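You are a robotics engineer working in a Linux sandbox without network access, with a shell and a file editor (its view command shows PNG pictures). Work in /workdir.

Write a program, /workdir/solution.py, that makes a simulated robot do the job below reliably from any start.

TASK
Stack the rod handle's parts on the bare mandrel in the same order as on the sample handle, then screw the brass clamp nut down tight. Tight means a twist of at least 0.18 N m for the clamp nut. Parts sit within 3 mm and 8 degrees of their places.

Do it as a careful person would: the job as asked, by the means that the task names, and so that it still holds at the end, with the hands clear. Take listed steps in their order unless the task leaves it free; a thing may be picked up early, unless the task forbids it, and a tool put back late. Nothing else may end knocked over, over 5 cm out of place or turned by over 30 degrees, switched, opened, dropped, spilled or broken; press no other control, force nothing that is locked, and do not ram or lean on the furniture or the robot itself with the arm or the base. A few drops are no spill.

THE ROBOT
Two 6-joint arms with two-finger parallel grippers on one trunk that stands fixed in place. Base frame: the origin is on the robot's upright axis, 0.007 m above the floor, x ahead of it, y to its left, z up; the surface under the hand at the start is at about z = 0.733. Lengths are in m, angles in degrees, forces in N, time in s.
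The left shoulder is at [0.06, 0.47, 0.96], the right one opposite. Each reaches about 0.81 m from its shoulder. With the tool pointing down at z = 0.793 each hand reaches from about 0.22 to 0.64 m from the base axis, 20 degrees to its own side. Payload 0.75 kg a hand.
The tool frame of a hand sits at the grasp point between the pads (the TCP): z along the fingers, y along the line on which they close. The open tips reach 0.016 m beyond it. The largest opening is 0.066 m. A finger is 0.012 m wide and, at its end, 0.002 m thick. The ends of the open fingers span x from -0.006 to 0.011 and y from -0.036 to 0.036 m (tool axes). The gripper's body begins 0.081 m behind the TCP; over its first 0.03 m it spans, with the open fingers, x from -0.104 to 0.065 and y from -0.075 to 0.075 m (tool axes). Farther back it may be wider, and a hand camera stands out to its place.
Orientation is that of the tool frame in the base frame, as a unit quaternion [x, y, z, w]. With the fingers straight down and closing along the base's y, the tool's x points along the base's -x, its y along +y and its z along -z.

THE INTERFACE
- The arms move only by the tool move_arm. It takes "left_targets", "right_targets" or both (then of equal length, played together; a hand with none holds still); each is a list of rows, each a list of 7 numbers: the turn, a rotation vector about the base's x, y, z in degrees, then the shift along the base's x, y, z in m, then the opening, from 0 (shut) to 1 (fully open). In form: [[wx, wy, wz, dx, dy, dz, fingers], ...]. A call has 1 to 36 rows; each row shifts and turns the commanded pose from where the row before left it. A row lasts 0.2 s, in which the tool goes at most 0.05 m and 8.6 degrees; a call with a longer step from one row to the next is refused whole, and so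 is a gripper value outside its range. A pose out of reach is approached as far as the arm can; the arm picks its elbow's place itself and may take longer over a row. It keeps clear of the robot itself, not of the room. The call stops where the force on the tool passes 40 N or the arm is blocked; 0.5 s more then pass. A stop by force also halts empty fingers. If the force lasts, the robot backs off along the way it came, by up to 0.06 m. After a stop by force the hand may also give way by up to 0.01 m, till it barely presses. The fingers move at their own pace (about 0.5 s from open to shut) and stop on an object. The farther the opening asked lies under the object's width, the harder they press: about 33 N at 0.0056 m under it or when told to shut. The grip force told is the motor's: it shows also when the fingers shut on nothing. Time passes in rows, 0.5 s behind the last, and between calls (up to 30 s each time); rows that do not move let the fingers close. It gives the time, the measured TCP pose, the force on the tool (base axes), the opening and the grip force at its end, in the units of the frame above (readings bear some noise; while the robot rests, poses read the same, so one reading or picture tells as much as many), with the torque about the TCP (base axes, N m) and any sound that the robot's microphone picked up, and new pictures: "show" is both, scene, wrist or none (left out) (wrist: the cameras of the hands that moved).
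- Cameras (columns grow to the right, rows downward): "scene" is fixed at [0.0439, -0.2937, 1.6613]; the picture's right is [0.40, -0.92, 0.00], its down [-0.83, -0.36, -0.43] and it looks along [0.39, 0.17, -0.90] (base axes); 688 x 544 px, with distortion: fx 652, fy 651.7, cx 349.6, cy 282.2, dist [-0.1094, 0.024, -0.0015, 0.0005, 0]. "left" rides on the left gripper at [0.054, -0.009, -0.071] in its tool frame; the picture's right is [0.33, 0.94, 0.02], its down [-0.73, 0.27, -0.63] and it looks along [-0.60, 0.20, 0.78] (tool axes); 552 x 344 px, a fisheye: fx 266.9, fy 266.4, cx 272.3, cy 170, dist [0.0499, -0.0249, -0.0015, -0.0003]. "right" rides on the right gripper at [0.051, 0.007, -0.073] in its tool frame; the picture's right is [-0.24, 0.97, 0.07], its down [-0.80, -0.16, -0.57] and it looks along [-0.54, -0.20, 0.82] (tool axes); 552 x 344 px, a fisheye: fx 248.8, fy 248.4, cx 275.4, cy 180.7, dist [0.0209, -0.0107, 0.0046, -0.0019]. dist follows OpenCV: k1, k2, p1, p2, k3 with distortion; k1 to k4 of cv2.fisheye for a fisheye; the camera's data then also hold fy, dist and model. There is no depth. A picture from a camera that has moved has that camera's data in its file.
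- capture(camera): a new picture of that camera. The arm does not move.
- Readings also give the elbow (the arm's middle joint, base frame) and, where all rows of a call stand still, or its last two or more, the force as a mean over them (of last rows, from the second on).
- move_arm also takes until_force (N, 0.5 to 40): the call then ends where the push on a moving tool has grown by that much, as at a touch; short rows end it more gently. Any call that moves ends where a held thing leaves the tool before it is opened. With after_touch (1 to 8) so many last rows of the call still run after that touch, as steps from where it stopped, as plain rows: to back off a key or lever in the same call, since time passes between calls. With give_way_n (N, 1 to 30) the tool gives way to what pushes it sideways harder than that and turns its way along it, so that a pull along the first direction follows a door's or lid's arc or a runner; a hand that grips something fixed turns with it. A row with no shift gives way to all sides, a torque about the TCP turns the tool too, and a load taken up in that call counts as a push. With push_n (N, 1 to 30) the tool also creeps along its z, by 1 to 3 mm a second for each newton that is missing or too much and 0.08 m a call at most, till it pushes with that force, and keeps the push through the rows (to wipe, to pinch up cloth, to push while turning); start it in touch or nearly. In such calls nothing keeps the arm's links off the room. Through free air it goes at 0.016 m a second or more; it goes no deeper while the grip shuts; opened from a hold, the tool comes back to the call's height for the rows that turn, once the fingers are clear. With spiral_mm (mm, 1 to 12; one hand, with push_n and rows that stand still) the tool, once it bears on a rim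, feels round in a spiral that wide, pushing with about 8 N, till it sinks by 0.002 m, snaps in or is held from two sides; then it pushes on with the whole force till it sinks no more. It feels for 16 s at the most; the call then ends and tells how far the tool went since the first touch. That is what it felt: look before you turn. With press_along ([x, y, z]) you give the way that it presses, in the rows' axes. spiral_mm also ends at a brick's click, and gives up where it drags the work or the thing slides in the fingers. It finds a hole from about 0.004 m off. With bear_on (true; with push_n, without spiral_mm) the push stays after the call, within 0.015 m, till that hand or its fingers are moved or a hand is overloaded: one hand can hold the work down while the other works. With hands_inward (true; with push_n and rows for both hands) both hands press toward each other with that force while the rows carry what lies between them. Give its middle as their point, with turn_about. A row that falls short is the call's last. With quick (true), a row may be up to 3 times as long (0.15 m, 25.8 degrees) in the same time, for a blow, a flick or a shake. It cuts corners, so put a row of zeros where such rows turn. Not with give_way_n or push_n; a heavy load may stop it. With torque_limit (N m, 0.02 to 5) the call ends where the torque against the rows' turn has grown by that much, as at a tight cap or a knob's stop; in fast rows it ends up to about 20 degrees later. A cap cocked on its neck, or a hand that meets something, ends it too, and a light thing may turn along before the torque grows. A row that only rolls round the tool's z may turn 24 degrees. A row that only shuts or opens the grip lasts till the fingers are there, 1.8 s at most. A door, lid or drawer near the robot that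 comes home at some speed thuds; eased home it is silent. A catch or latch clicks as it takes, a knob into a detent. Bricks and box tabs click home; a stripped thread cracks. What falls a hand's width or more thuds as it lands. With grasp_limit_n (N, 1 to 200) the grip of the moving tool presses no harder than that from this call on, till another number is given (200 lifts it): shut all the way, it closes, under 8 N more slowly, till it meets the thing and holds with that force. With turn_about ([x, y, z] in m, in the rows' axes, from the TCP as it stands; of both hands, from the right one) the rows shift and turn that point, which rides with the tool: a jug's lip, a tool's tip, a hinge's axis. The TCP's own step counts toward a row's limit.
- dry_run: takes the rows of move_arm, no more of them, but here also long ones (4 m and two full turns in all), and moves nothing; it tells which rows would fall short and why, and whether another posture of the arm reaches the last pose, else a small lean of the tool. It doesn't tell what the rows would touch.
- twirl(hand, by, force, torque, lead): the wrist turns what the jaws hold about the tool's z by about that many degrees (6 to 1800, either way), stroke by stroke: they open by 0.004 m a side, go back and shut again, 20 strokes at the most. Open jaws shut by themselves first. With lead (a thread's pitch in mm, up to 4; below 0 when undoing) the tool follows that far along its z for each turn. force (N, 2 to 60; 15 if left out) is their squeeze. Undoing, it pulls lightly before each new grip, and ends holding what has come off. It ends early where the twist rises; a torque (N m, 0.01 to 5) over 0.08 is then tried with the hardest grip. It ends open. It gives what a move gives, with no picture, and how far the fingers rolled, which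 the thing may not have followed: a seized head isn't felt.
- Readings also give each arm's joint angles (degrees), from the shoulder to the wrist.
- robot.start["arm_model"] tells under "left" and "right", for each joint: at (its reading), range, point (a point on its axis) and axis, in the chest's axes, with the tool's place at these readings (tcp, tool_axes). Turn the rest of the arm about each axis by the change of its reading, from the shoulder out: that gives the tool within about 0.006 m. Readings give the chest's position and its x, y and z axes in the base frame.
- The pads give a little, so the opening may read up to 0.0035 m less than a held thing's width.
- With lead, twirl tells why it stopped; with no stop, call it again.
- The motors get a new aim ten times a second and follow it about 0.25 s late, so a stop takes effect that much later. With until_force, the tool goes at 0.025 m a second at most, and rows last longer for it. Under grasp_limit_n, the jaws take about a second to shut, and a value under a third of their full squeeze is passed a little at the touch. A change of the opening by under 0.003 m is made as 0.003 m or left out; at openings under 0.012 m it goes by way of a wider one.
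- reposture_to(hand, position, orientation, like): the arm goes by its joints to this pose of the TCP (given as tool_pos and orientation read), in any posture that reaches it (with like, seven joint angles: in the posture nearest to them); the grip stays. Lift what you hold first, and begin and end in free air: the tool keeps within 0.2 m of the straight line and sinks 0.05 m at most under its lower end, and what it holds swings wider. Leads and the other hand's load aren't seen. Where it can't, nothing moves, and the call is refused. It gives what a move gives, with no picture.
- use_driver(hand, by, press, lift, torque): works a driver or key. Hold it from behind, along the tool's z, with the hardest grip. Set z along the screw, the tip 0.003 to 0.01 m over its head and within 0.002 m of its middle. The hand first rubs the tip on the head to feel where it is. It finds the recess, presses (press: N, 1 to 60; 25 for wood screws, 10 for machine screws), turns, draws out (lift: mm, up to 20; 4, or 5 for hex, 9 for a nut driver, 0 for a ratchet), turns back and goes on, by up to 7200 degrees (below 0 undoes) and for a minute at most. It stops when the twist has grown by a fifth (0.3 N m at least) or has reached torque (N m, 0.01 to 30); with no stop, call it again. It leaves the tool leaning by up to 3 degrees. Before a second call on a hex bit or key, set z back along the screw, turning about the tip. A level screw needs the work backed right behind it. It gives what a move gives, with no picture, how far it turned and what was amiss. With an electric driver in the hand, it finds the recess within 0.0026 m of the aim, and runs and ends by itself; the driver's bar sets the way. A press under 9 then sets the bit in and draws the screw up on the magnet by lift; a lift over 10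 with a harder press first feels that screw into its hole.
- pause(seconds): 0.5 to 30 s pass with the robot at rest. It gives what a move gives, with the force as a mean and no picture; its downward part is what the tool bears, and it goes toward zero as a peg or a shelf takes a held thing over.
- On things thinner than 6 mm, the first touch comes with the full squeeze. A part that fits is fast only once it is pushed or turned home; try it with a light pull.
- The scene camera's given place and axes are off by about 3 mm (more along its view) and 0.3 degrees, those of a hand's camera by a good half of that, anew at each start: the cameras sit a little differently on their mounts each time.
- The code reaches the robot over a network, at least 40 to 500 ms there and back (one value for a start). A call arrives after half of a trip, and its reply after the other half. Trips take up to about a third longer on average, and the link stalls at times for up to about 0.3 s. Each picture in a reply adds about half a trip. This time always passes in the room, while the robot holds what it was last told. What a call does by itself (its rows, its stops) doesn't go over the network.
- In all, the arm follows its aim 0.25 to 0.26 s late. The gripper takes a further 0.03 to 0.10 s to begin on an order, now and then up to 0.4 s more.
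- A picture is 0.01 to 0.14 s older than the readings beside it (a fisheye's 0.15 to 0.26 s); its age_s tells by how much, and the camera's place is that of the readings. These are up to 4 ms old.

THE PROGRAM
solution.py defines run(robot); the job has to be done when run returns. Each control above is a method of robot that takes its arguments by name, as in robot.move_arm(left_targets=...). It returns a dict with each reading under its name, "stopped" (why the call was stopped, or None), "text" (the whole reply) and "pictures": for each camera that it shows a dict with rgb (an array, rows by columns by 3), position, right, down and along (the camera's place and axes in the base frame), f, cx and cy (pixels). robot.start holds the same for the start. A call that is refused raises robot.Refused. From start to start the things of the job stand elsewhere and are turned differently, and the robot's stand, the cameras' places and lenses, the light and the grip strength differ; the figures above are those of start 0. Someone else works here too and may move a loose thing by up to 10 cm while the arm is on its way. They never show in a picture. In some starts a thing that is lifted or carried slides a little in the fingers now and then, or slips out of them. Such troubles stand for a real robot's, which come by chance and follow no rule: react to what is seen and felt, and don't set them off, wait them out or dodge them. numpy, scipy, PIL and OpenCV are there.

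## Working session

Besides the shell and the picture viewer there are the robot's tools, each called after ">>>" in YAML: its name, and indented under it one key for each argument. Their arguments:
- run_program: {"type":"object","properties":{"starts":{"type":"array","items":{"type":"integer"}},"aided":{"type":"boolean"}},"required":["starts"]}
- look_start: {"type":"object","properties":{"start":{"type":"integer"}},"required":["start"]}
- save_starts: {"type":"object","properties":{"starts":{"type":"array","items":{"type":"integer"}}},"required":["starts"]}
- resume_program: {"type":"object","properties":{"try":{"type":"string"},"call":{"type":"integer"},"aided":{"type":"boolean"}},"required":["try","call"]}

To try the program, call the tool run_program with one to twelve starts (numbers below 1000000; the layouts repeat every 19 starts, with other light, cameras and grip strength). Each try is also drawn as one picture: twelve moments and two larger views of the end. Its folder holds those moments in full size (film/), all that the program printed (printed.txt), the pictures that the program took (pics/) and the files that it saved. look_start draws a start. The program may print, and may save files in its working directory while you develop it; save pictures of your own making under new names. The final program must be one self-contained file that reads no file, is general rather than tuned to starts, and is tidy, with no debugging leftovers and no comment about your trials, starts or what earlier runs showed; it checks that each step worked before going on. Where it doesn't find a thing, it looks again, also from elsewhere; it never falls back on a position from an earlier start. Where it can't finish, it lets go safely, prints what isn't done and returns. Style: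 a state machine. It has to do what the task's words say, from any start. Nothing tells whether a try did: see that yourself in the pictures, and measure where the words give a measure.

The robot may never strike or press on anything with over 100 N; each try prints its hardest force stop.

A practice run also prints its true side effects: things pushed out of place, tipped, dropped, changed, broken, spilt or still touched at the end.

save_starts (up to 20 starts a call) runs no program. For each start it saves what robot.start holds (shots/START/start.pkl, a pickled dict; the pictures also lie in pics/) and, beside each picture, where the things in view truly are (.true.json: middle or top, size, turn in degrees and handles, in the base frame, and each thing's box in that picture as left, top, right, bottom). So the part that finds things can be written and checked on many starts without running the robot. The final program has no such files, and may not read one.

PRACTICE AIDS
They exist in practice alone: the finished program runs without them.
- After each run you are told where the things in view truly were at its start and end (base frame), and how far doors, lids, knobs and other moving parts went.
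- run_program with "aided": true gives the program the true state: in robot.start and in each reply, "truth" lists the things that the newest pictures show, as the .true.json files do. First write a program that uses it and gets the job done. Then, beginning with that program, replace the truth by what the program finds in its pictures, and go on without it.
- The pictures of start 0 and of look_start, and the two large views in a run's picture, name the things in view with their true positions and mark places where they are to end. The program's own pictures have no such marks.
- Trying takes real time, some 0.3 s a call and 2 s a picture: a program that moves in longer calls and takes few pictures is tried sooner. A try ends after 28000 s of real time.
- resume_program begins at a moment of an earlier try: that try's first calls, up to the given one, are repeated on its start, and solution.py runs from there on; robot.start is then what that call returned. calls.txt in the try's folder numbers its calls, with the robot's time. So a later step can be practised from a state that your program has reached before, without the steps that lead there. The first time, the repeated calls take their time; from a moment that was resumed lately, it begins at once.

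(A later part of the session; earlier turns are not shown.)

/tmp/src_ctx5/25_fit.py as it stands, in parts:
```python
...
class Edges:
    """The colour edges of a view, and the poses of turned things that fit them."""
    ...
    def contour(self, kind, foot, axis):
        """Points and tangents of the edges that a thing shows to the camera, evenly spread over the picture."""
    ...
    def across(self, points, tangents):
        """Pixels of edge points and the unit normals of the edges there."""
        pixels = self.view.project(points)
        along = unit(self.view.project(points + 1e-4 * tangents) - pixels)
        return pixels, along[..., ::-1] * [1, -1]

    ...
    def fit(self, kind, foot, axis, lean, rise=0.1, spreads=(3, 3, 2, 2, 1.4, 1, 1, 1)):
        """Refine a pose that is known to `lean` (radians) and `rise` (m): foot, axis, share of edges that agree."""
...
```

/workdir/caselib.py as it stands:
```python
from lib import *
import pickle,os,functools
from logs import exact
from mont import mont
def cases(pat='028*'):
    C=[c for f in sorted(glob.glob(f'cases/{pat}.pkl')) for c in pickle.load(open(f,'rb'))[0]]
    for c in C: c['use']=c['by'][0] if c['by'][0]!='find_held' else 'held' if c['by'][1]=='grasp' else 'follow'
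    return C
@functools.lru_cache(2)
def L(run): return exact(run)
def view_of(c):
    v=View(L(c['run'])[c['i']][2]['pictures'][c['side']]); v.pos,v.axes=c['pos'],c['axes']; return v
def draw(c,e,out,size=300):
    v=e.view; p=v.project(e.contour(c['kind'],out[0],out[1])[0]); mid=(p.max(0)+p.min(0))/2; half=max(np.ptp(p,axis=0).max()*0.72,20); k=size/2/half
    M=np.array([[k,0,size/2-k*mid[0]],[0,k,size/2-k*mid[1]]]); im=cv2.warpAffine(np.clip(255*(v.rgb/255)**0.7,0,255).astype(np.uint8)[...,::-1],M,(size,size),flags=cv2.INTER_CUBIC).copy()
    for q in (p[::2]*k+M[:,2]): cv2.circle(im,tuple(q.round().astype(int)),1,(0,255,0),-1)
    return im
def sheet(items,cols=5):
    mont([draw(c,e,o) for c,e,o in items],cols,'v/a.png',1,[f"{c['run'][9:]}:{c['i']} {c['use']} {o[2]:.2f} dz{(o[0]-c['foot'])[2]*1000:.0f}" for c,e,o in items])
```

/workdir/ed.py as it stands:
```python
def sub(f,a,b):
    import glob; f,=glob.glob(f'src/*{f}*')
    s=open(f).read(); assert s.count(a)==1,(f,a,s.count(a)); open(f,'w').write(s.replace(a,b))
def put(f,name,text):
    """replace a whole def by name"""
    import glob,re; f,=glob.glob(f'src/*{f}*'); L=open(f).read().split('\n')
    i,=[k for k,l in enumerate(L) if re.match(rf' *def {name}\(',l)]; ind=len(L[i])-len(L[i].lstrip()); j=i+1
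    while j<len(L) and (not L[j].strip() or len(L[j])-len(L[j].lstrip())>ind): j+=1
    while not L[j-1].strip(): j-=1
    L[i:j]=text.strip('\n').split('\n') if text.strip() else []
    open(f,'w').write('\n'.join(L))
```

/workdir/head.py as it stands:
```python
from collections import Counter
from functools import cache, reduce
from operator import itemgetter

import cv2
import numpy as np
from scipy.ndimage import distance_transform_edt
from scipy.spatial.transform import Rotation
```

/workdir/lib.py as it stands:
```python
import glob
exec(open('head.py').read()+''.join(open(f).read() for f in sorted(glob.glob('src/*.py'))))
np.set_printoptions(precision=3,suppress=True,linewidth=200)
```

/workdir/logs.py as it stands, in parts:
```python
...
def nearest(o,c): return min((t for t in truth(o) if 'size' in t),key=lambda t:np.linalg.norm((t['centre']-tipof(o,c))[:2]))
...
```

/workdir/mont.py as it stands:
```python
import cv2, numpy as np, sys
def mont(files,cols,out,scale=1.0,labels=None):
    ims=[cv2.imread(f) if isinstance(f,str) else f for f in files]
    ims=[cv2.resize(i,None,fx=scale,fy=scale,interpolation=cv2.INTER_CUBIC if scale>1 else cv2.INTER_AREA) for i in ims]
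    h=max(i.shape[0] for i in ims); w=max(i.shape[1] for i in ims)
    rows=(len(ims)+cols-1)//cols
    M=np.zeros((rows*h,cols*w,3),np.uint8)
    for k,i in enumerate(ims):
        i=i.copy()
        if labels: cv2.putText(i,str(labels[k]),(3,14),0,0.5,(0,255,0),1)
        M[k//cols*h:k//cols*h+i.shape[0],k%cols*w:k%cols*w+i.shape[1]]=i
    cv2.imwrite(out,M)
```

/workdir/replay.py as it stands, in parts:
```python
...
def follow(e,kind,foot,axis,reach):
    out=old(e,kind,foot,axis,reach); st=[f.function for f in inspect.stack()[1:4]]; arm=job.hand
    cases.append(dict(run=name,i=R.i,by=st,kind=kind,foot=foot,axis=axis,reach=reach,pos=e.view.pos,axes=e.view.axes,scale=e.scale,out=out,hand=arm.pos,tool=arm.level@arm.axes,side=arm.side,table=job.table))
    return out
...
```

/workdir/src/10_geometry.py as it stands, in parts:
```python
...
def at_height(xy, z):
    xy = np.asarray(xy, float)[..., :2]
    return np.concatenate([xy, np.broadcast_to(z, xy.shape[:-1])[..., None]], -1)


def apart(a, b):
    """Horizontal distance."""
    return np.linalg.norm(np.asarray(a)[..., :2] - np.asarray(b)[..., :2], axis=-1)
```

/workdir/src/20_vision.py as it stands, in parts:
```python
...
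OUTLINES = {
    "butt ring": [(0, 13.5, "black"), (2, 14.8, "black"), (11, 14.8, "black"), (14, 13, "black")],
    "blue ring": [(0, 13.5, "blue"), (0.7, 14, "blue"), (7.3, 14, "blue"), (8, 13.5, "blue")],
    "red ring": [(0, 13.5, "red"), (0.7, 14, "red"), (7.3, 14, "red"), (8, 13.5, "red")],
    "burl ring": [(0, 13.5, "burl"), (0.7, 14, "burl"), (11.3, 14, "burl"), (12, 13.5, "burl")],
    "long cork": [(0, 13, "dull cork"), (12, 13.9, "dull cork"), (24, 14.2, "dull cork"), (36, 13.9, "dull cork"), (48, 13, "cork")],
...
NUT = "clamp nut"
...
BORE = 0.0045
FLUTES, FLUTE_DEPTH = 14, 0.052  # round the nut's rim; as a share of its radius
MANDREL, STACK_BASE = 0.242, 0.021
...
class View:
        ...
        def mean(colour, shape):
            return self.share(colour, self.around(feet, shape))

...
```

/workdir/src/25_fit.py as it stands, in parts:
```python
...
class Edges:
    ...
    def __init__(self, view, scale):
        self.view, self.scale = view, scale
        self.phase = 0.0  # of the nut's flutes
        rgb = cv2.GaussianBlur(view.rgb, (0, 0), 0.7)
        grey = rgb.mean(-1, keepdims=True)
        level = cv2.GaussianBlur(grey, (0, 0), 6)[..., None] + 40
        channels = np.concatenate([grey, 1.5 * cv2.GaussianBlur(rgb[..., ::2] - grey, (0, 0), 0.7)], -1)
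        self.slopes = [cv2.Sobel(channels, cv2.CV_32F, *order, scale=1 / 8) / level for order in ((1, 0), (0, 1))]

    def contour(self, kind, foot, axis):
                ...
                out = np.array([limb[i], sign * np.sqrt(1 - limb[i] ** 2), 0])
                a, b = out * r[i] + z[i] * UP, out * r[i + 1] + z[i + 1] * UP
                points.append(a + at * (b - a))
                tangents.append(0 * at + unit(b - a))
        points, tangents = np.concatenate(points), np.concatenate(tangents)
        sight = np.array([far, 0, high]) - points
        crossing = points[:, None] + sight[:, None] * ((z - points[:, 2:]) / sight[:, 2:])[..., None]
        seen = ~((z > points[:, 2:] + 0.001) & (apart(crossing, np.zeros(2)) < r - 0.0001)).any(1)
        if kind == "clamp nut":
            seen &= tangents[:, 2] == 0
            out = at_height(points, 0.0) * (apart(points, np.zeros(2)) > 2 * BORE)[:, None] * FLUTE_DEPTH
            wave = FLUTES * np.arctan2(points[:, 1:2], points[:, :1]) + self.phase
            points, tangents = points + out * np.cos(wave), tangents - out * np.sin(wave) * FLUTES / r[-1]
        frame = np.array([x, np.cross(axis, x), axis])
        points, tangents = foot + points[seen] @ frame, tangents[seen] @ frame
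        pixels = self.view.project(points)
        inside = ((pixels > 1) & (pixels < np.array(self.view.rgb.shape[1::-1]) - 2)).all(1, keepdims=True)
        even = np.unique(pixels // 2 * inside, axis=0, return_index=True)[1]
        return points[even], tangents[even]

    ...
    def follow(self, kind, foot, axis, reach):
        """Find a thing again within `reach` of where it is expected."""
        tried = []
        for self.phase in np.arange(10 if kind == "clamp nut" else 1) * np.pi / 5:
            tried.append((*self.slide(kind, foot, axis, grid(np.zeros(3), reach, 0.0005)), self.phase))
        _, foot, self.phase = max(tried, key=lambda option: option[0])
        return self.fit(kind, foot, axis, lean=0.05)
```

View /workdir/v/a.png

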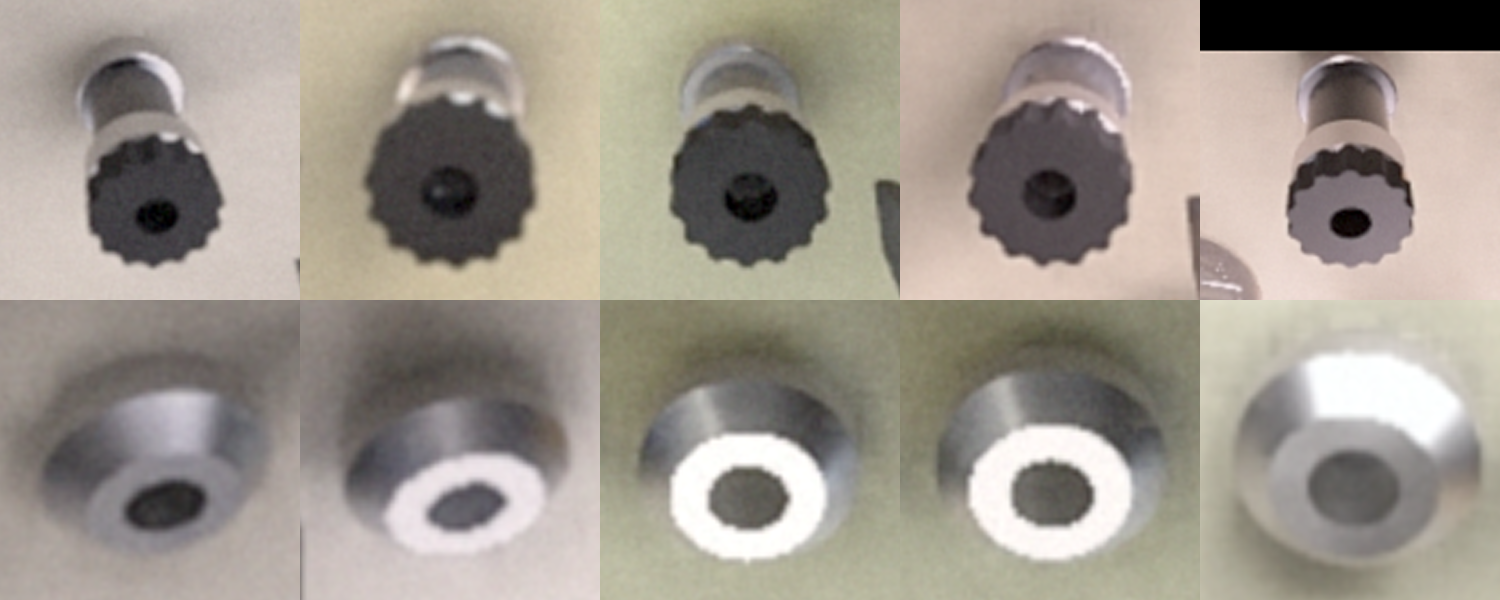

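```bash
cd /workdir && cat > e.py <<'E'
from ed import *
sub('fit','''        if kind == "clamp nut":
            seen &= tangents[:, 2] == 0
            out = at_height(points, 0.0) * (apart(points, np.zeros(2)) > 2 * BORE)[:, None] * FLUTE_DEPTH
''','''        if kind in FLUTED:
            rim = (points[:, 2] >= z[-2]) & (apart(points, np.zeros(2)) > 2 * BORE)
            seen &= ~rim | (tangents[:, 2] == 0)
            out = at_height(points, 0.0) * rim[:, None] * FLUTE_DEPTH
''')
sub('fit','10 if kind == "clamp nut" else 1','10 if kind in FLUTED else 1')
sub('fit',"# of the nut's flutes","# of the flutes")
sub('vision','''FLUTES, FLUTE_DEPTH = 14, 0.052  # round the nut's rim; as a share of its radius''','''FLUTED, FLUTES, FLUTE_DEPTH = (NUT, "reel seat"), 14, 0.052  # round the top band; as a share of its radius''')
E
python e.py
cat > t20.py <<'E'
from caselib import *
import lib,sys
kind=sys.argv[1]
C=[c for c in cases() if c['kind']==kind and c['out'][2]>0.28 and np.linalg.norm(c['out'][0]-c['hand'])<0.1 and not(c['use']=='identify' and c['out'][2]<0.45)]
C=C[::max(1,len(C)//20)]
for c in C: c['e']=Edges(view_of(c),c['scale'])
if kind=='winding check':
    P=dict(z1=3.,rt=7.5,b=4.4); mk=lambda p:[(p['z1'],12,'silver'),(10,p['rt'],'silver')]
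elif kind=='reel seat':
    P=dict(z1=10.,z2=13.,rb=10.,z4=41.,z5=50.,rt=12.4,b=4.3,fd=5.); mk=lambda p:[(0,12.5,'table'),(p['z1'],12.5,'silver'),(p['z2'],p['rb'],'black'),(p['z4']-3,p['rb'],'black'),(p['z4'],12.5,'silver'),(p['z5'],p['rt'],'black'),(60,p['rt']+.001,'black')]
else:
    P=dict(b=4.4,fd=5.2) if kind==NUT else dict(b=4.4); O=OUTLINES[kind]; mk=lambda p:O
def use(p): OUTLINES[kind]=mk(p); lib.BORE=p['b']/1000; lib.FLUTE_DEPTH=p.get('fd',5)/100
def val(p,keep=False):
    use(p); t=[]
    for c in C:
        e=c['e']
        if keep: c['p']=e.follow(kind,*c.get('p',c['out'])[:2],0.003)
        f,a,g=e.fit(kind,c['p'][0],c['p'][1],0.05,spreads=(1.5,1,1))
        gap,cl=e.nearest(*e.across(*e.contour(kind,f,a)),1.5); t.append((np.mean(cl*np.exp(-gap**2/2)),g))
    return np.mean(t,0)
for step in (1,0.5,0.25):
    best=val(P,True)
    for k in P:
        for sg in(1,-1):
            for _ in range(4):
                Q=dict(P); Q[k]+=sg*step*(1 if k[0] in'zf' else 0.3); v=val(Q)
                if v[0]<=best[0]+1e-3: break
                P,best=Q,v
print(kind,len(C),{k:round(v,2) for k,v in P.items()},best,np.array([c['p'][2] for c in C]).round(2),np.array([(c['p'][0]-c['hand'])[2]*1000 for c in C if c['use']!='identify']).round())
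E
export OMP_NUM_THREADS=1; (python t20.py "winding check"; python t20.py "blue ring"; python t20.py "clamp nut";python t20.py "butt ring" ) & python t20.py "reel seat"; python t20.py "long cork"; wait
```

```text
winding check 27 {'z1': 0.5, 'rt': 8.1, 'b': 4.25} [0.601 0.735] [0.82 0.76 0.68 0.64 0.57 0.64 0.82 0.76 0.79 0.8  0.59 0.66 0.73 0.88 0.77 0.69 0.63 0.81 0.77 0.63 0.8  0.57 0.8  0.64 0.85 0.87 0.79] [-1. -1. -0.  4.  4. -1. -2. -0.  1. -4.  1.  0.  1. -4. -5. -1. -3. -7. -3. -3. -2. -2. -2.]
blue ring 22 {'b': 4.33} [0.779 0.867] [0.61 0.88 0.86 0.86 0.83 0.78 0.83 0.91 0.89 0.87 0.88 0.91 0.92 0.83 0.87 0.93 0.88 0.86 0.84 0.9  0.93 0.9 ] [-2. -2. -0. -2. -3. -0. -5. -1. -1. -1. -4. -5. -4. -2. -2. -2. -0. -2. -2. -3.]
reel seat 23 {'z1': 8.5, 'z2': 13.75, 'rb': 10.0, 'z4': 41.25, 'z5': 51.0, 'rt': 12.55, 'b': 4.3, 'fd': 4.0} [0.591 0.7  ] [0.73 0.58 0.56 0.64 0.81 0.69 0.75 0.74 0.68 0.57 0.77 0.64 0.68 0.79 0.71 0.66 0.75 0.71 0.62 0.72 0.73 0.68 0.7 ] [-1. -1. -3.  1.  1.  2. -3.  0.  0.  1. -3. -3. -3. -1. -1. -1.  4.  3.]
clamp nut 21 {'b': 4.25, 'fd': 4.2} [0.744 0.872] [0.97 0.87 0.84 0.89 0.9  0.94 0.94 0.9  0.87 0.9  0.85 0.9  0.82 0.84 0.86 0.88 0.84 0.85 0.89 0.8  0.79] [ 27.  -0.   4.   1.   1.   9.   7.  30.  -4.   9.   2.  17.  28.  23.  -3.  15.  12.  41.  -8. -14.]
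long cork 22 {'b': 4.1} [0.682 0.834] [0.94 0.84 0.83 0.83 0.93 0.94 0.91 0.89 0.33 0.37 0.83 0.94 0.97 0.95 0.83 0.81 0.81 0.89 0.83 0.97 0.94 0.79] [-1.  2.  2.  3.  6.  4.  2. -2. -2. -0. -0. -1.]
butt ring 21 {'b': 4.1} [0.728 0.84 ] [0.99 0.81 0.92 0.97 0.87 0.75 0.93 0.87 0.61 0.79 0.94 0.83 0.72 0.8  0.73 0.79 0.82 0.77 0.84 1.   0.92] [-3. -0.  2. -0.  1. -7. -4. -2. -4. -2. -4.  2.  1.  2. -2.]
```

```bash
cd /workdir && wc -l head.py src/*.py dev.py exp.py && cat head.py src/10_geometry.py src/20_vision.py
```

```text
    9 head.py
   62 src/10_geometry.py
  208 src/20_vision.py
   57 src/22_sample.py
  124 src/25_fit.py
  251 src/28_arm.py
   81 src/30_room.py
  588 src/40_job.py
   13 src/50_run.py
   25 dev.py
   23 exp.py
 1441 total
from collections import Counter
from functools import cache, reduce
from operator import itemgetter

import cv2
import numpy as np
from scipy.ndimage import distance_transform_edt
from scipy.spatial.transform import Rotation

# ---------------------------------------------------------------- geometry

UP = np.array([0.0, 0.0, 1.0])
DOWN = np.diag([-1.0, 1.0, -1.0])

first = itemgetter(0)


def unit(v):
    return v / np.linalg.norm(v, axis=-1, keepdims=True)


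def rot(axis, angle):
    """Rotation matrices about one of the coordinate axes."""
    angle = np.asarray(angle, float)
    m = np.zeros(angle.shape + (3, 3))
    i, j = (axis + 1) % 3, (axis + 2) % 3
    m[..., axis, axis] = 1
    m[..., i, i] = m[..., j, j] = np.cos(angle)
    m[..., j, i] = np.sin(angle)
    m[..., i, j] = -np.sin(angle)
    return m


def turn(rotvec):
    return Rotation.from_rotvec(rotvec).as_matrix()


def rotvec(matrix):
    return Rotation.from_matrix(matrix).as_rotvec()


def attitude(heading, tilt):
    """Tool axes with the fingers leaning from straight down towards `heading` (degrees)."""
    return rot(2, np.radians(heading)) @ rot(1, -np.radians(tilt)) @ DOWN


def way_of(axes, ahead):
    """The heading, within half a turn of `ahead`, and the tilt of these tool axes."""
    _, y, z = axes.T
    swing = (np.degrees(np.arctan2(-y[0], y[1])) - ahead + 180) % 360 - 180
    return np.array([ahead + swing, np.degrees(np.arcsin(np.cross(y, UP) @ z))])


def sideways(axis):
    """Two unit vectors square to `axis` and to each other."""
    return np.linalg.svd(axis[None])[2][1:]


def swing_onto(a, b):
    """The smallest rotation that takes the direction `a` to `b`."""
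    return Rotation.align_vectors([b], [a])[0].as_matrix()


def at_height(xy, z):
    xy = np.asarray(xy, float)[..., :2]
    return np.concatenate([xy, np.broadcast_to(z, xy.shape[:-1])[..., None]], -1)


def apart(a, b):
    """Horizontal distance."""
    return np.linalg.norm(np.asarray(a)[..., :2] - np.asarray(b)[..., :2], axis=-1)


# ---------------------------------------------------------------- what things look like

# Colours as logs of (brightness against the table's, red/green and blue/green against the robot's grey): mean, spread.
COLOURS = {
    "table": ((-0.05, 0.0, 0.0), (0.22, 0.025, 0.03)),
    "black": ((-1.05, 0.0, 0.0), (0.27, 0.04, 0.06)),
    "blue": ((-0.65, -0.6, 0.6), (0.45, 0.22, 0.2)),
    "red": ((-0.85, 1.15, 0.0), (0.45, 0.3, 0.28)),
    "cork": ((0.02, 0.17, -0.32), (0.22, 0.05, 0.07)),
    "dull cork": ((-0.35, 0.185, -0.33), (0.3, 0.05, 0.08)),
    "burl": ((-0.7, 0.215, -0.14), (0.2, 0.05, 0.06)),
    "brass": ((-0.5, 0.21, -0.76), (0.45, 0.07, 0.2)),
    "silver": ((-0.12, 0.0, -0.02), (0.35, 0.03, 0.04)),
    "slate": ((-0.38, -0.05, 0.06), (0.17, 0.03, 0.04)),
    "wood": ((-0.44, 0.19, -0.22), (0.2, 0.045, 0.06)),
    "yellow": ((-0.1, 0.1, -0.76), (0.28, 0.09, 0.2)),
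}
SHADES, SHADE_SPREAD = (-0.5, -0.15, 0.2), np.float32([0.05, 0.015, 0.015])  # what an upright face may add to these
RIVALS = {"cork": ["brass", "burl"], "dull cork": ["brass"], "burl": ["black", "cork"], "brass": ["cork"], "yellow": ["cork"], "black": ["burl"]}

# Turned outlines from the foot up: (height mm, radius mm, colour from there to the next point).
OUTLINES = {
    "butt ring": [(0, 13.5, "black"), (2, 14.8, "black"), (11, 14.8, "black"), (14, 13, "black")],
    "blue ring": [(0, 13.5, "blue"), (0.7, 14, "blue"), (7.3, 14, "blue"), (8, 13.5, "blue")],
    "red ring": [(0, 13.5, "red"), (0.7, 14, "red"), (7.3, 14, "red"), (8, 13.5, "red")],
    "burl ring": [(0, 13.5, "burl"), (0.7, 14, "burl"), (11.3, 14, "burl"), (12, 13.5, "burl")],
    "long cork": [(0, 13, "dull cork"), (12, 13.9, "dull cork"), (24, 14.2, "dull cork"), (36, 13.9, "dull cork"), (48, 13, "cork")],
    "short cork": [(0, 13, "dull cork"), (6.5, 13.9, "dull cork"), (13, 14.2, "dull cork"), (19.5, 13.9, "dull cork"), (26, 13, "cork")],
    "reel seat": [(0, 12.5, "silver"), (10, 12.5, "silver"), (13, 9.5, "black"), (38, 9.5, "silver"), (41, 12.5, "silver"),
                  (50, 12.5, "black"), (60, 12.7, "black")],
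    "winding check": [(0, 12, "silver"), (2, 12, "silver"), (10, 7.5, "silver")],
    "clamp nut": [(5, 14.5, "brass"), (15, 14.5, "brass")],
    "stand": [(0, 50, "black"), (18, 50, "slate")],
    "sample": [(0, 43, "wood"), (21, 43, "wood")],
    "blank": [(0, 4, "black"), (12, 4, "black")],
    "rod": [(-30, 4, "steel"), (-21, 4, "thread"), (-1.4, 4, "thread"), (0, 3.05, "steel")],
    "tip": [(-13, 4, "thread"), (-1.4, 4, "thread"), (0, 3.05, "steel")],
    "bottle": [(203, 16, "yellow"), (216, 16, "yellow")],
}
STOCK = ["butt ring", "blue ring", "blue ring", "red ring", "burl ring", "burl ring",
         "long cork", "short cork", "reel seat", "winding check"]
NUT = "clamp nut"
LOOSE = sorted(set(STOCK)) + [NUT]
BORE = 0.0045
FLUTED, FLUTES, FLUTE_DEPTH = (NUT, "reel seat"), 14, 0.052  # round the top band; as a share of its radius
MANDREL, STACK_BASE = 0.242, 0.021


def outline(kind, scale):
    """Heights and radii in metres."""
    return np.array([point[:2] for point in OUTLINES[kind]]).T * (1 if kind == "bottle" else scale) / 1000


def circle(count, start=0.0, end=2 * np.pi):
    angle = start + (np.arange(count) + 0.5) / count * (end - start)
    return np.stack([np.cos(angle), np.sin(angle), 0 * angle], -1)


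def grid(centre, reach, step):
    """Points of a level square grid."""
    x, y = (np.arange(-r, r + step / 2, step) for r in np.broadcast_to(reach, 2))
    return centre + at_height(np.stack(np.meshgrid(x, y, indexing="ij"), -1), 0.0)


class View:
    """A picture with its camera."""

    def __init__(self, picture):
        self.data = picture
        self.pos = np.array(picture["position"])
        self.axes = np.array([picture["right"], picture["down"], picture["along"]]).T
        self.rgb = np.asarray(picture["rgb"], np.float32)
        self.tones, self.bare, self.grey, self.maps = None, None, None, {}

    def swing(self, rotation, pivot):
        """Correct the camera's pose by a rotation about `pivot`."""
        self.pos, self.axes = pivot + rotation @ (self.pos - pivot), rotation @ self.axes
        return self

    def project(self, points):
        x, y, z = np.moveaxis((points - self.pos) @ self.axes, -1, 0)
        k = self.data["dist"]
        if self.data["model"] == "fisheye":
            r = np.hypot(x, y) + 1e-12
            t = np.arctan2(r, z)
            gain = t * (1 + t**2 * np.polyval(k[::-1], np.minimum(t**2, 2.0))) / r
            a, b = x * gain, y * gain
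        else:
            x, y = x / z, y / z
            r2 = x * x + y * y
            gain = 1 + r2 * (k[0] + r2 * (k[1] + r2 * k[4]))
            a = x * gain + 2 * k[2] * x * y + k[3] * (r2 + 2 * x * x)
            b = y * gain + 2 * k[3] * x * y + k[2] * (r2 + 2 * y * y)
        return np.stack([self.data["f"] * a + self.data["cx"], self.data["fy"] * b + self.data["cy"]], -1)

    def sighted(self, point, z):
        """The point at height `z` that the camera sees in the same direction as `point`."""
        return self.pos + (point - self.pos) * (z - self.pos[2]) / (point[2] - self.pos[2])

    @staticmethod
    def pick(image, pixels):
        """The image's values at these pixels; zero outside it."""
        flat = pixels.reshape(-1, 2).astype(np.float32)
        rows = np.pad(flat, ((0, 1024 - len(flat) % 1024), (0, 0))).reshape(-1, 1024, 2)
        values = cv2.remap(image, rows, None, cv2.INTER_LINEAR)
        return values.reshape((-1,) + image.shape[2:])[:len(flat)].reshape(pixels.shape[:-1] + image.shape[2:])

    def balance(self, table_points):
        """Find the bare table, whose colour is the main bright one at these points, and relate all colours to it."""
        r, g, b = np.moveaxis(np.log(cv2.GaussianBlur(self.rgb, (0, 0), 0.8) + 12), -1, 0)
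        tones = np.stack([(r + g + b) / 3, r - g, b - g], -1)
        seen = self.pick(cv2.blur(tones, (3, 3)), self.project(table_points)).reshape(-1, 3)
        seen = seen[seen[:, 0] > np.percentile(seen[seen[:, 0] > 0, 0], 90) - 0.35]
        seen = seen[::len(seen) // 600 + 1]
        alike = np.linalg.norm(seen[:, None, 1:] - seen[:, 1:], axis=-1) < 0.03
        tones = tones - np.median(seen[alike[alike.sum(1).argmax()]], 0)
        slope = np.hypot(*np.gradient(cv2.GaussianBlur(tones, (0, 0), 0.8), axis=(0, 1))).max(-1)
        plain = (slope < 0.022) & (np.hypot(tones[..., 1], tones[..., 2]) < 0.11) & (tones[..., 0] > -0.7)
        count, regions = cv2.connectedComponents(cv2.erode(plain.astype(np.uint8), None), connectivity=4)
        size = np.bincount(regions.ravel())
        light, red, blue = (np.bincount(regions.ravel(), tones[..., i].ravel()) / size for i in range(3))
        bare = ((np.arange(count) > 0) & (size > 400) & (light > -0.3) & (np.hypot(red, blue) < 0.055))[regions].astype(np.float32)
        for width in (301, 91):
            tones -= cv2.blur(bare[..., None] * tones, (width, width)) / (cv2.blur(bare, (width, width)) + 0.02)[..., None]
        self.tones, self.bare = tones, cv2.dilate(bare.astype(np.uint8), None, iterations=2)
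        self.grey = np.median(tones[(tones[..., 0] < -0.45) & (g > 3.5)], 0) * np.float32([0, 1, 1])

    def density(self, colour):
        mean, spread = np.float32(COLOURS[colour])
        return np.exp(-0.5 * (((self.tones - mean - self.grey * (colour != "table")) / spread) ** 2).sum(-1))

    def share(self, colour, points):
        """How well the picture has this colour at a set of points, from 0 to 1. Points outside it count little."""
        if colour not in self.maps:
            own = self.density(colour)
            rival = sum(self.density(other) for other in RIVALS.get(colour, ()))
            rival = rival + (colour != "table") * 3 * self.density("table")
            self.maps[colour] = np.stack([own / (own + rival + np.float32(0.02)), np.ones_like(own)], -1)
        share, seen = np.moveaxis(self.pick(self.maps[colour], self.project(points)).mean(-2), -1, 0)
        return share / (0.1 + 0.9 * seen)

    def around(self, feet, shape):
        """`shape` placed on each foot, turned so that its x points to the camera."""
        x = unit(at_height(self.pos - feet, 0.0) + 1e-9)[..., None, :]
        return feet[..., None, :] + shape[:, :1] * x + shape[:, 1:2] * np.cross(UP, x) + shape[:, 2:] * UP

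    def cover(self, mask, foot, radius, height):
        """Mark an upright cylinder's pixels in `mask`."""
        rims = np.concatenate([foot + circle(16) * radius + z * UP for z in (0, height)])
        cv2.fillConvexPoly(mask, cv2.convexHull(self.project(rims).round().astype(np.int32)), 1)

    def likeness(self, kind, feet, scale):
        """How well an upright thing of this kind standing at each of `feet` explains the picture."""
        z, r = outline(kind, scale)
        colours = [point[2] for point in OUTLINES[kind]]
        distance = np.linalg.norm(self.pos - feet, axis=-1)
        steep, slant = (self.pos[2] - feet[:, 2]) / distance, apart(self.pos, feet) / distance
        blur = max(0.0025, 2.2 * distance.mean() / self.data["f"])

        def mean(colour, shape):
            return self.share(colour, self.around(feet, shape))

        face = np.concatenate([circle(10) * (BORE + (r[-1] - BORE) * k) for k in (0.4, 0.7)]) + z[-1] * UP
        area = steep * np.pi * r[-1] ** 2
        inside = area * mean(colours[-1], face)
        deep = np.array([blur / max(steep.mean(), 0.5), blur, 0])
        before, behind = circle(6, -1.5, 1.5), circle(6, 1.64, 4.64)
        spill = [mean(colours[0], before * (r[0] + deep) + z[0] * UP),
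                 mean(colours[-1], behind * (r.max() + deep) + z[-1] * UP)]
        for i in range(len(z) - 1):
            at = (np.arange(4) + 0.5) / 4
            zs, rs = z[i] + at * (z[i + 1] - z[i]), r[i] + at * (r[i + 1] - r[i])
            band = (r[i] + r[i + 1]) * (slant * (z[i + 1] - z[i]) + np.pi * steep * max(r[i] - r[i + 1] - 0.002, 0))
            inside = inside + band * mean(colours[i], np.concatenate([circle(4, -1.1, 1.1) * b + a * UP for a, b in zip(zs, rs)]))
            area = area + band
        score = inside / area * (1 - np.mean(spill, 0)) * (1 - 0.3 * np.max(spill, 0))
        if kind != "bottle":
            ground = np.concatenate([before * (r[0] + 2 * deep), behind * (r.max() + 2 * deep) + z[-1] * UP])
            score = score * np.clip(0.3 + 1.1 * mean("table", ground), 0, 1)
        if kind != "stand":
            light = np.ascontiguousarray(self.tones[..., 0])
            hole = self.pick(light, self.project(self.around(feet, circle(4) * BORE * 0.4 + z[-1] * UP))).mean(-1)
            top = self.pick(light, self.project(self.around(feet, face))).mean(-1)
            if colours[-1] in ("cork", "silver"):
                score = score * np.clip(0.35 + 2 * (top - hole), 0.2, 1)
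            elif colours[-1] == "black":
                score = score * np.clip(0.85 + 2 * (top - hole), 0.4, 1)
            elif kind == "bottle":
                score = score * np.clip(1.2 - 3 * (top - hole), 0.2, 1)
        return score

    def search(self, kind, feet, scale, least=0.3):
        """Places among `feet` where this kind of thing seems to stand, best first, with their scores."""
        feet = feet.reshape(-1, 3)
        z, r = outline(kind, scale)
        feet = feet[self.share(OUTLINES[kind][-1][2], feet[:, None] + circle(3) * 0.72 * r[-1] + z[-1] * UP) > 0.25]
        if not len(feet):
            return []
        score, found = self.likeness(kind, feet, scale), []
        while score.max() > least and len(found) < 6:
            best = score.argmax()
            near = apart(feet, feet[best]) < 1.5 * r.max()
            weight = np.maximum(score - 0.93 * score[best], 0) * near
            found.append((float(score[best]), weight @ feet / weight.sum()))
            score = score * ~near
        return found
```

```bash
cd /workdir && cat src/22_sample.py src/25_fit.py
```

```text
# ---------------------------------------------------------------- the sample handle


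def read_handle(view, foot, scale):
    """Lay the parts end to end, in any order, between the wooden block at `foot` and the bare end of the rod blank.

    Returns how well the best stack explains the picture, and its parts from the bottom up.
    """
    steps = sum(OUTLINES[kind][-1][0] for kind in STOCK) // 2  # of 2 mm
    aside = np.cross(UP, unit(at_height(foot - view.pos, 0.0)))
    shift, lean = grid(np.zeros(3), (0.0105, 0.028), 0.0035).reshape(-1, 3, 1)[:, :2].swapaxes(0, 1)
    rises = np.arange(-6, steps + 36)[:, None, None] * 0.002 * (scale * UP + 4 * lean * aside)[:, None, None]
    skin, beyond = (view.project(view.around(foot + shift * aside, shape)[:, None] + rises)
                    for shape in (circle(3, -1.1, 1.1) * 0.0125, circle(2) * 0.019))
    tones = view.pick(view.tones, skin)
    blends_in = np.exp(-np.square((tones[:, :, 1:2] - view.pick(view.tones, beyond)) / (0.3, 0.08, 0.08)).sum(-1)).min(-1)
    tones = tones - view.grey - np.float32([[[[[shade, 0, 0]]]] for shade in SHADES])
    misfit = {colour: np.log1p(np.square((tones - mean) / (spread + SHADE_SPREAD)).sum(-1) / 4) for colour, (mean, spread) in COLOURS.items()}
    glare = view.pick(view.rgb, skin)[..., 0] > 0.9 * np.percentile(view.rgb[..., 0], 99)
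    misfit["dull cork"][:, glare], misfit["silver"][:, glare] = 0.25, 0.8

    @cache
    def summed(kind, colour):
        values = misfit[colour].min(-1) if kind == "blank" else misfit[colour].mean(-1) + 0.6 * blends_in * (kind in STOCK)
        return np.cumsum(np.concatenate(values) - 0.6, 1, np.float32)

    @cache
    def alone(kind, length):
        """The cost of one part of this length, for each line and from each level up."""
        points, count = OUTLINES[kind], rises.shape[1] - length
        marks = [round(length * z / points[-1][0]) for z, _, _ in points]
        bands = [summed(kind, colour)[:, b:b + count] - summed(kind, colour)[:, a:a + count] for (_, _, colour), a, b in zip(points, marks, marks[1:])]
        return sum(bands) + 15 * (2 * length / points[-1][0] - 1) ** 2

    def options(parts):
        """The ways to begin a stack of `parts`: its cost, its lowest part, that one's length, the rest."""
        for kind in {"sample"} & set(parts) or set(parts) - {"blank"} or parts:
            rest = parts[:parts.index(kind)] + parts[parts.index(kind) + 1:]
            for length in {round(OUTLINES[kind][-1][0] * k / 2) for k in (0.85, 0.93, 1, 1.07, 1.15)}:
                cost = alone(kind, length) + least(rest)[:, length:]
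                yield np.pad(cost, ((0, 0), (0, length)), constant_values=np.inf), kind, length, rest

    @cache
    def least(parts):
        return reduce(np.minimum, map(first, options(parts))) if parts else 0 * summed("sample", "wood")

    parts, order = ("sample", *STOCK, "blank"), []
    costs = least(parts)[:, :12]
    line, level = np.unravel_index(costs.argmin(), costs.shape)
    while parts:
        _, kind, length, parts = min(options(parts), key=lambda option: option[0][line, level])
        order.append(kind)
        level += length
    least.cache_clear()
    return 0.4 - float(costs.min()) / steps, order[1:-1]


# ---------------------------------------------------------------- exact poses from edges


class Edges:
    """The colour edges of a view, and the poses of turned things that fit them."""

    def __init__(self, view, scale):
        self.view, self.scale = view, scale
        self.phase = 0.0  # of the flutes
        rgb = cv2.GaussianBlur(view.rgb, (0, 0), 0.7)
        grey = rgb.mean(-1, keepdims=True)
        level = cv2.GaussianBlur(grey, (0, 0), 6)[..., None] + 40
        channels = np.concatenate([grey, 1.5 * cv2.GaussianBlur(rgb[..., ::2] - grey, (0, 0), 0.7)], -1)
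        self.slopes = [cv2.Sobel(channels, cv2.CV_32F, *order, scale=1 / 8) / level for order in ((1, 0), (0, 1))]

    def contour(self, kind, foot, axis):
        """Points and tangents of the edges that a thing shows to the camera, evenly spread over the picture."""
        z, r = outline(kind, self.scale)
        colours = [point[2] for point in OUTLINES[kind]]
        high = (self.view.pos - foot) @ axis
        x = unit(self.view.pos - foot - high * axis)
        far = (self.view.pos - foot) @ x
        limb = (r[:-1] + np.diff(r) / np.diff(z) * (high - z[:-1])) / far  # cosine at which each band turns away
        limbs, ring = np.concatenate([[2.0], limb, [-2.0]]), circle(96)
        arcs = [(ring, BORE * self.scale, z[-1])] * (kind in LOOSE)
        for i in reversed(range(int(z[0] < 0), len(z))):
            below, above = ring[:, 0] > limbs[i], ring[:, 0] > limbs[i + 1]
            crease = colours[i] != colours[i - 1] or (i == len(z) - 1 and z[i] - z[i - 1] > 0.003)
            arcs.append((ring[(below != above) | (above & crease)], r[i], z[i]))
        points = [arc * radius + height * UP for arc, radius, height in arcs]
        tangents = [np.cross(UP, arc) for arc, _, _ in arcs]
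        for i in np.flatnonzero(abs(limb) < 1):
            at = np.arange(0.0005, z[i + 1] - z[i], 0.001)[:, None] / (z[i + 1] - z[i])
            for sign in (-1, 1):
                out = np.array([limb[i], sign * np.sqrt(1 - limb[i] ** 2), 0])
                a, b = out * r[i] + z[i] * UP, out * r[i + 1] + z[i + 1] * UP
                points.append(a + at * (b - a))
                tangents.append(0 * at + unit(b - a))
        points, tangents = np.concatenate(points), np.concatenate(tangents)
        sight = np.array([far, 0, high]) - points
        crossing = points[:, None] + sight[:, None] * ((z - points[:, 2:]) / sight[:, 2:])[..., None]
        seen = ~((z > points[:, 2:] + 0.001) & (apart(crossing, np.zeros(2)) < r - 0.0001)).any(1)
        if kind in FLUTED:
            rim = (points[:, 2] >= z[-2]) & (apart(points, np.zeros(2)) > 2 * BORE)
            seen &= ~rim | (tangents[:, 2] == 0)
            out = at_height(points, 0.0) * rim[:, None] * FLUTE_DEPTH
            wave = FLUTES * np.arctan2(points[:, 1:2], points[:, :1]) + self.phase
            points, tangents = points + out * np.cos(wave), tangents - out * np.sin(wave) * FLUTES / r[-1]
        frame = np.array([x, np.cross(axis, x), axis])
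        points, tangents = foot + points[seen] @ frame, tangents[seen] @ frame
        pixels = self.view.project(points)
        inside = ((pixels > 1) & (pixels < np.array(self.view.rgb.shape[1::-1]) - 2)).all(1, keepdims=True)
        even = np.unique(pixels // 2 * inside, axis=0, return_index=True)[1]
        return points[even], tangents[even]

    def across(self, points, tangents):
        """Pixels of edge points and the unit normals of the edges there."""
        pixels = self.view.project(points)
        along = unit(self.view.project(points + 1e-4 * tangents) - pixels)
        return pixels, along[..., ::-1] * [1, -1]

    def strength(self, pixels, normals):
        """How clear an edge with these normals is at these pixels, from 0 to 1."""
        dx, dy = (View.pick(slope, pixels) for slope in self.slopes)
        nx, ny = normals[..., :1], normals[..., 1:]
        slope = np.sqrt(np.maximum(((dx * nx + dy * ny) ** 2 - 2 * (dx * ny - dy * nx) ** 2).sum(-1), 0))
        return slope / (slope + 0.02)

    def nearest(self, pixels, normals, spread):
        """For each point the distance along its normal to the likeliest edge, and that edge's strength."""
        steps = np.arange(-2.5 * spread - 1, 2.5 * spread + 1.1, 0.5)
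        profile = self.strength(pixels[:, None] + steps[:, None] * normals[:, None], normals[:, None])
        profile = cv2.GaussianBlur(profile / (1 - profile), (5, 1), 1.0)
        before, here, after = profile[:, :-2], profile[:, 1:-1], profile[:, 2:]
        clear = here / (1 + here) * ((here >= before) & (here > after))
        best = np.arange(len(pixels)), (clear**2 * np.exp(-0.5 * (steps[1:-1] / spread) ** 2)).argmax(1)
        shift = 0.25 * (after - before)[best] / np.maximum(2 * here - before - after, 1e-6)[best]
        return steps[1:-1][best[1]] + np.clip(shift, -0.25, 0.25), clear[best]

    def score(self, kind, foot, axis, shifts):
        """For each shift of a thing: how much of its contour lies on edges while its top face stays plain."""
        points, tangents = self.contour(kind, foot, axis)
        normals = self.across(points, tangents)[1]
        z, r = outline(kind, self.scale)
        inner = BORE * self.scale * (kind in LOOSE)
        face = foot + z[-1] * axis + circle(8)[:, :2] @ sideways(axis) * (inner + r[-1]) * 0.48
        streaks = self.across(face, axis)[1]
        return np.concatenate([(self.strength(self.view.project(points + batch), normals) ** 2).mean(-1)
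                               - 0.3 * (self.strength(self.view.project(face + batch), streaks) ** 2).mean(-1)
                               for batch in np.array_split(shifts[:, None], len(shifts) // 500 + 1)])

    def slide(self, kind, foot, axis, shifts):
        """The best of these shifts of a thing: its score and its foot."""
        shifts = shifts.reshape(-1, 3)
        score = self.score(kind, foot, axis, shifts)
        return score.max(), foot + shifts[score.argmax()]

    def fit(self, kind, foot, axis, lean, rise=0.1, spreads=(3, 3, 2, 2, 1.4, 1, 1, 1)):
        """Refine a pose that is known to `lean` (radians) and `rise` (m): foot, axis, share of edges that agree."""
        first_foot, first_axis = foot, axis
        prior = np.diag(np.array([0.1, 0.1, rise, lean, lean]) ** -2.0)
        for spread in spreads:
            points, tangents = self.contour(kind, foot, axis)
            pixels, normals = self.across(points, tangents)
            gap, clear = self.nearest(pixels, normals, spread)
            sides = sideways(axis)
            moves = [*np.eye(3), *(np.cross(np.cross(axis, side), points - foot) for side in sides)]
            slopes = np.array([((self.view.project(points + 1e-5 * move) - pixels) * normals).sum(-1) for move in moves]).T / 1e-5
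            pull, step = prior @ np.concatenate([first_foot - foot, sides @ (first_axis - axis)]), np.zeros(5)
            for width in (1.0, 0.6, 0.4):
                weight = clear**2 / (1 + ((gap - slopes @ step) / (width * spread)) ** 2)
                step = np.linalg.solve(slopes.T * weight @ slopes + prior, slopes.T @ (weight * gap) + pull)
            foot, axis = foot + step[:3], unit(axis + step[3:] @ sides)
        return foot, axis, float(np.mean((abs(gap - slopes @ step) < 1) & (clear > 0.4)))

    def follow(self, kind, foot, axis, reach):
        """Find a thing again within `reach` of where it is expected."""
        tried = []
        for self.phase in np.arange(10 if kind in FLUTED else 1) * np.pi / 5:
            tried.append((*self.slide(kind, foot, axis, grid(np.zeros(3), reach, 0.0005)), self.phase))
        _, foot, self.phase = max(tried, key=lambda option: option[0])
        return self.fit(kind, foot, axis, lean=0.05)
```

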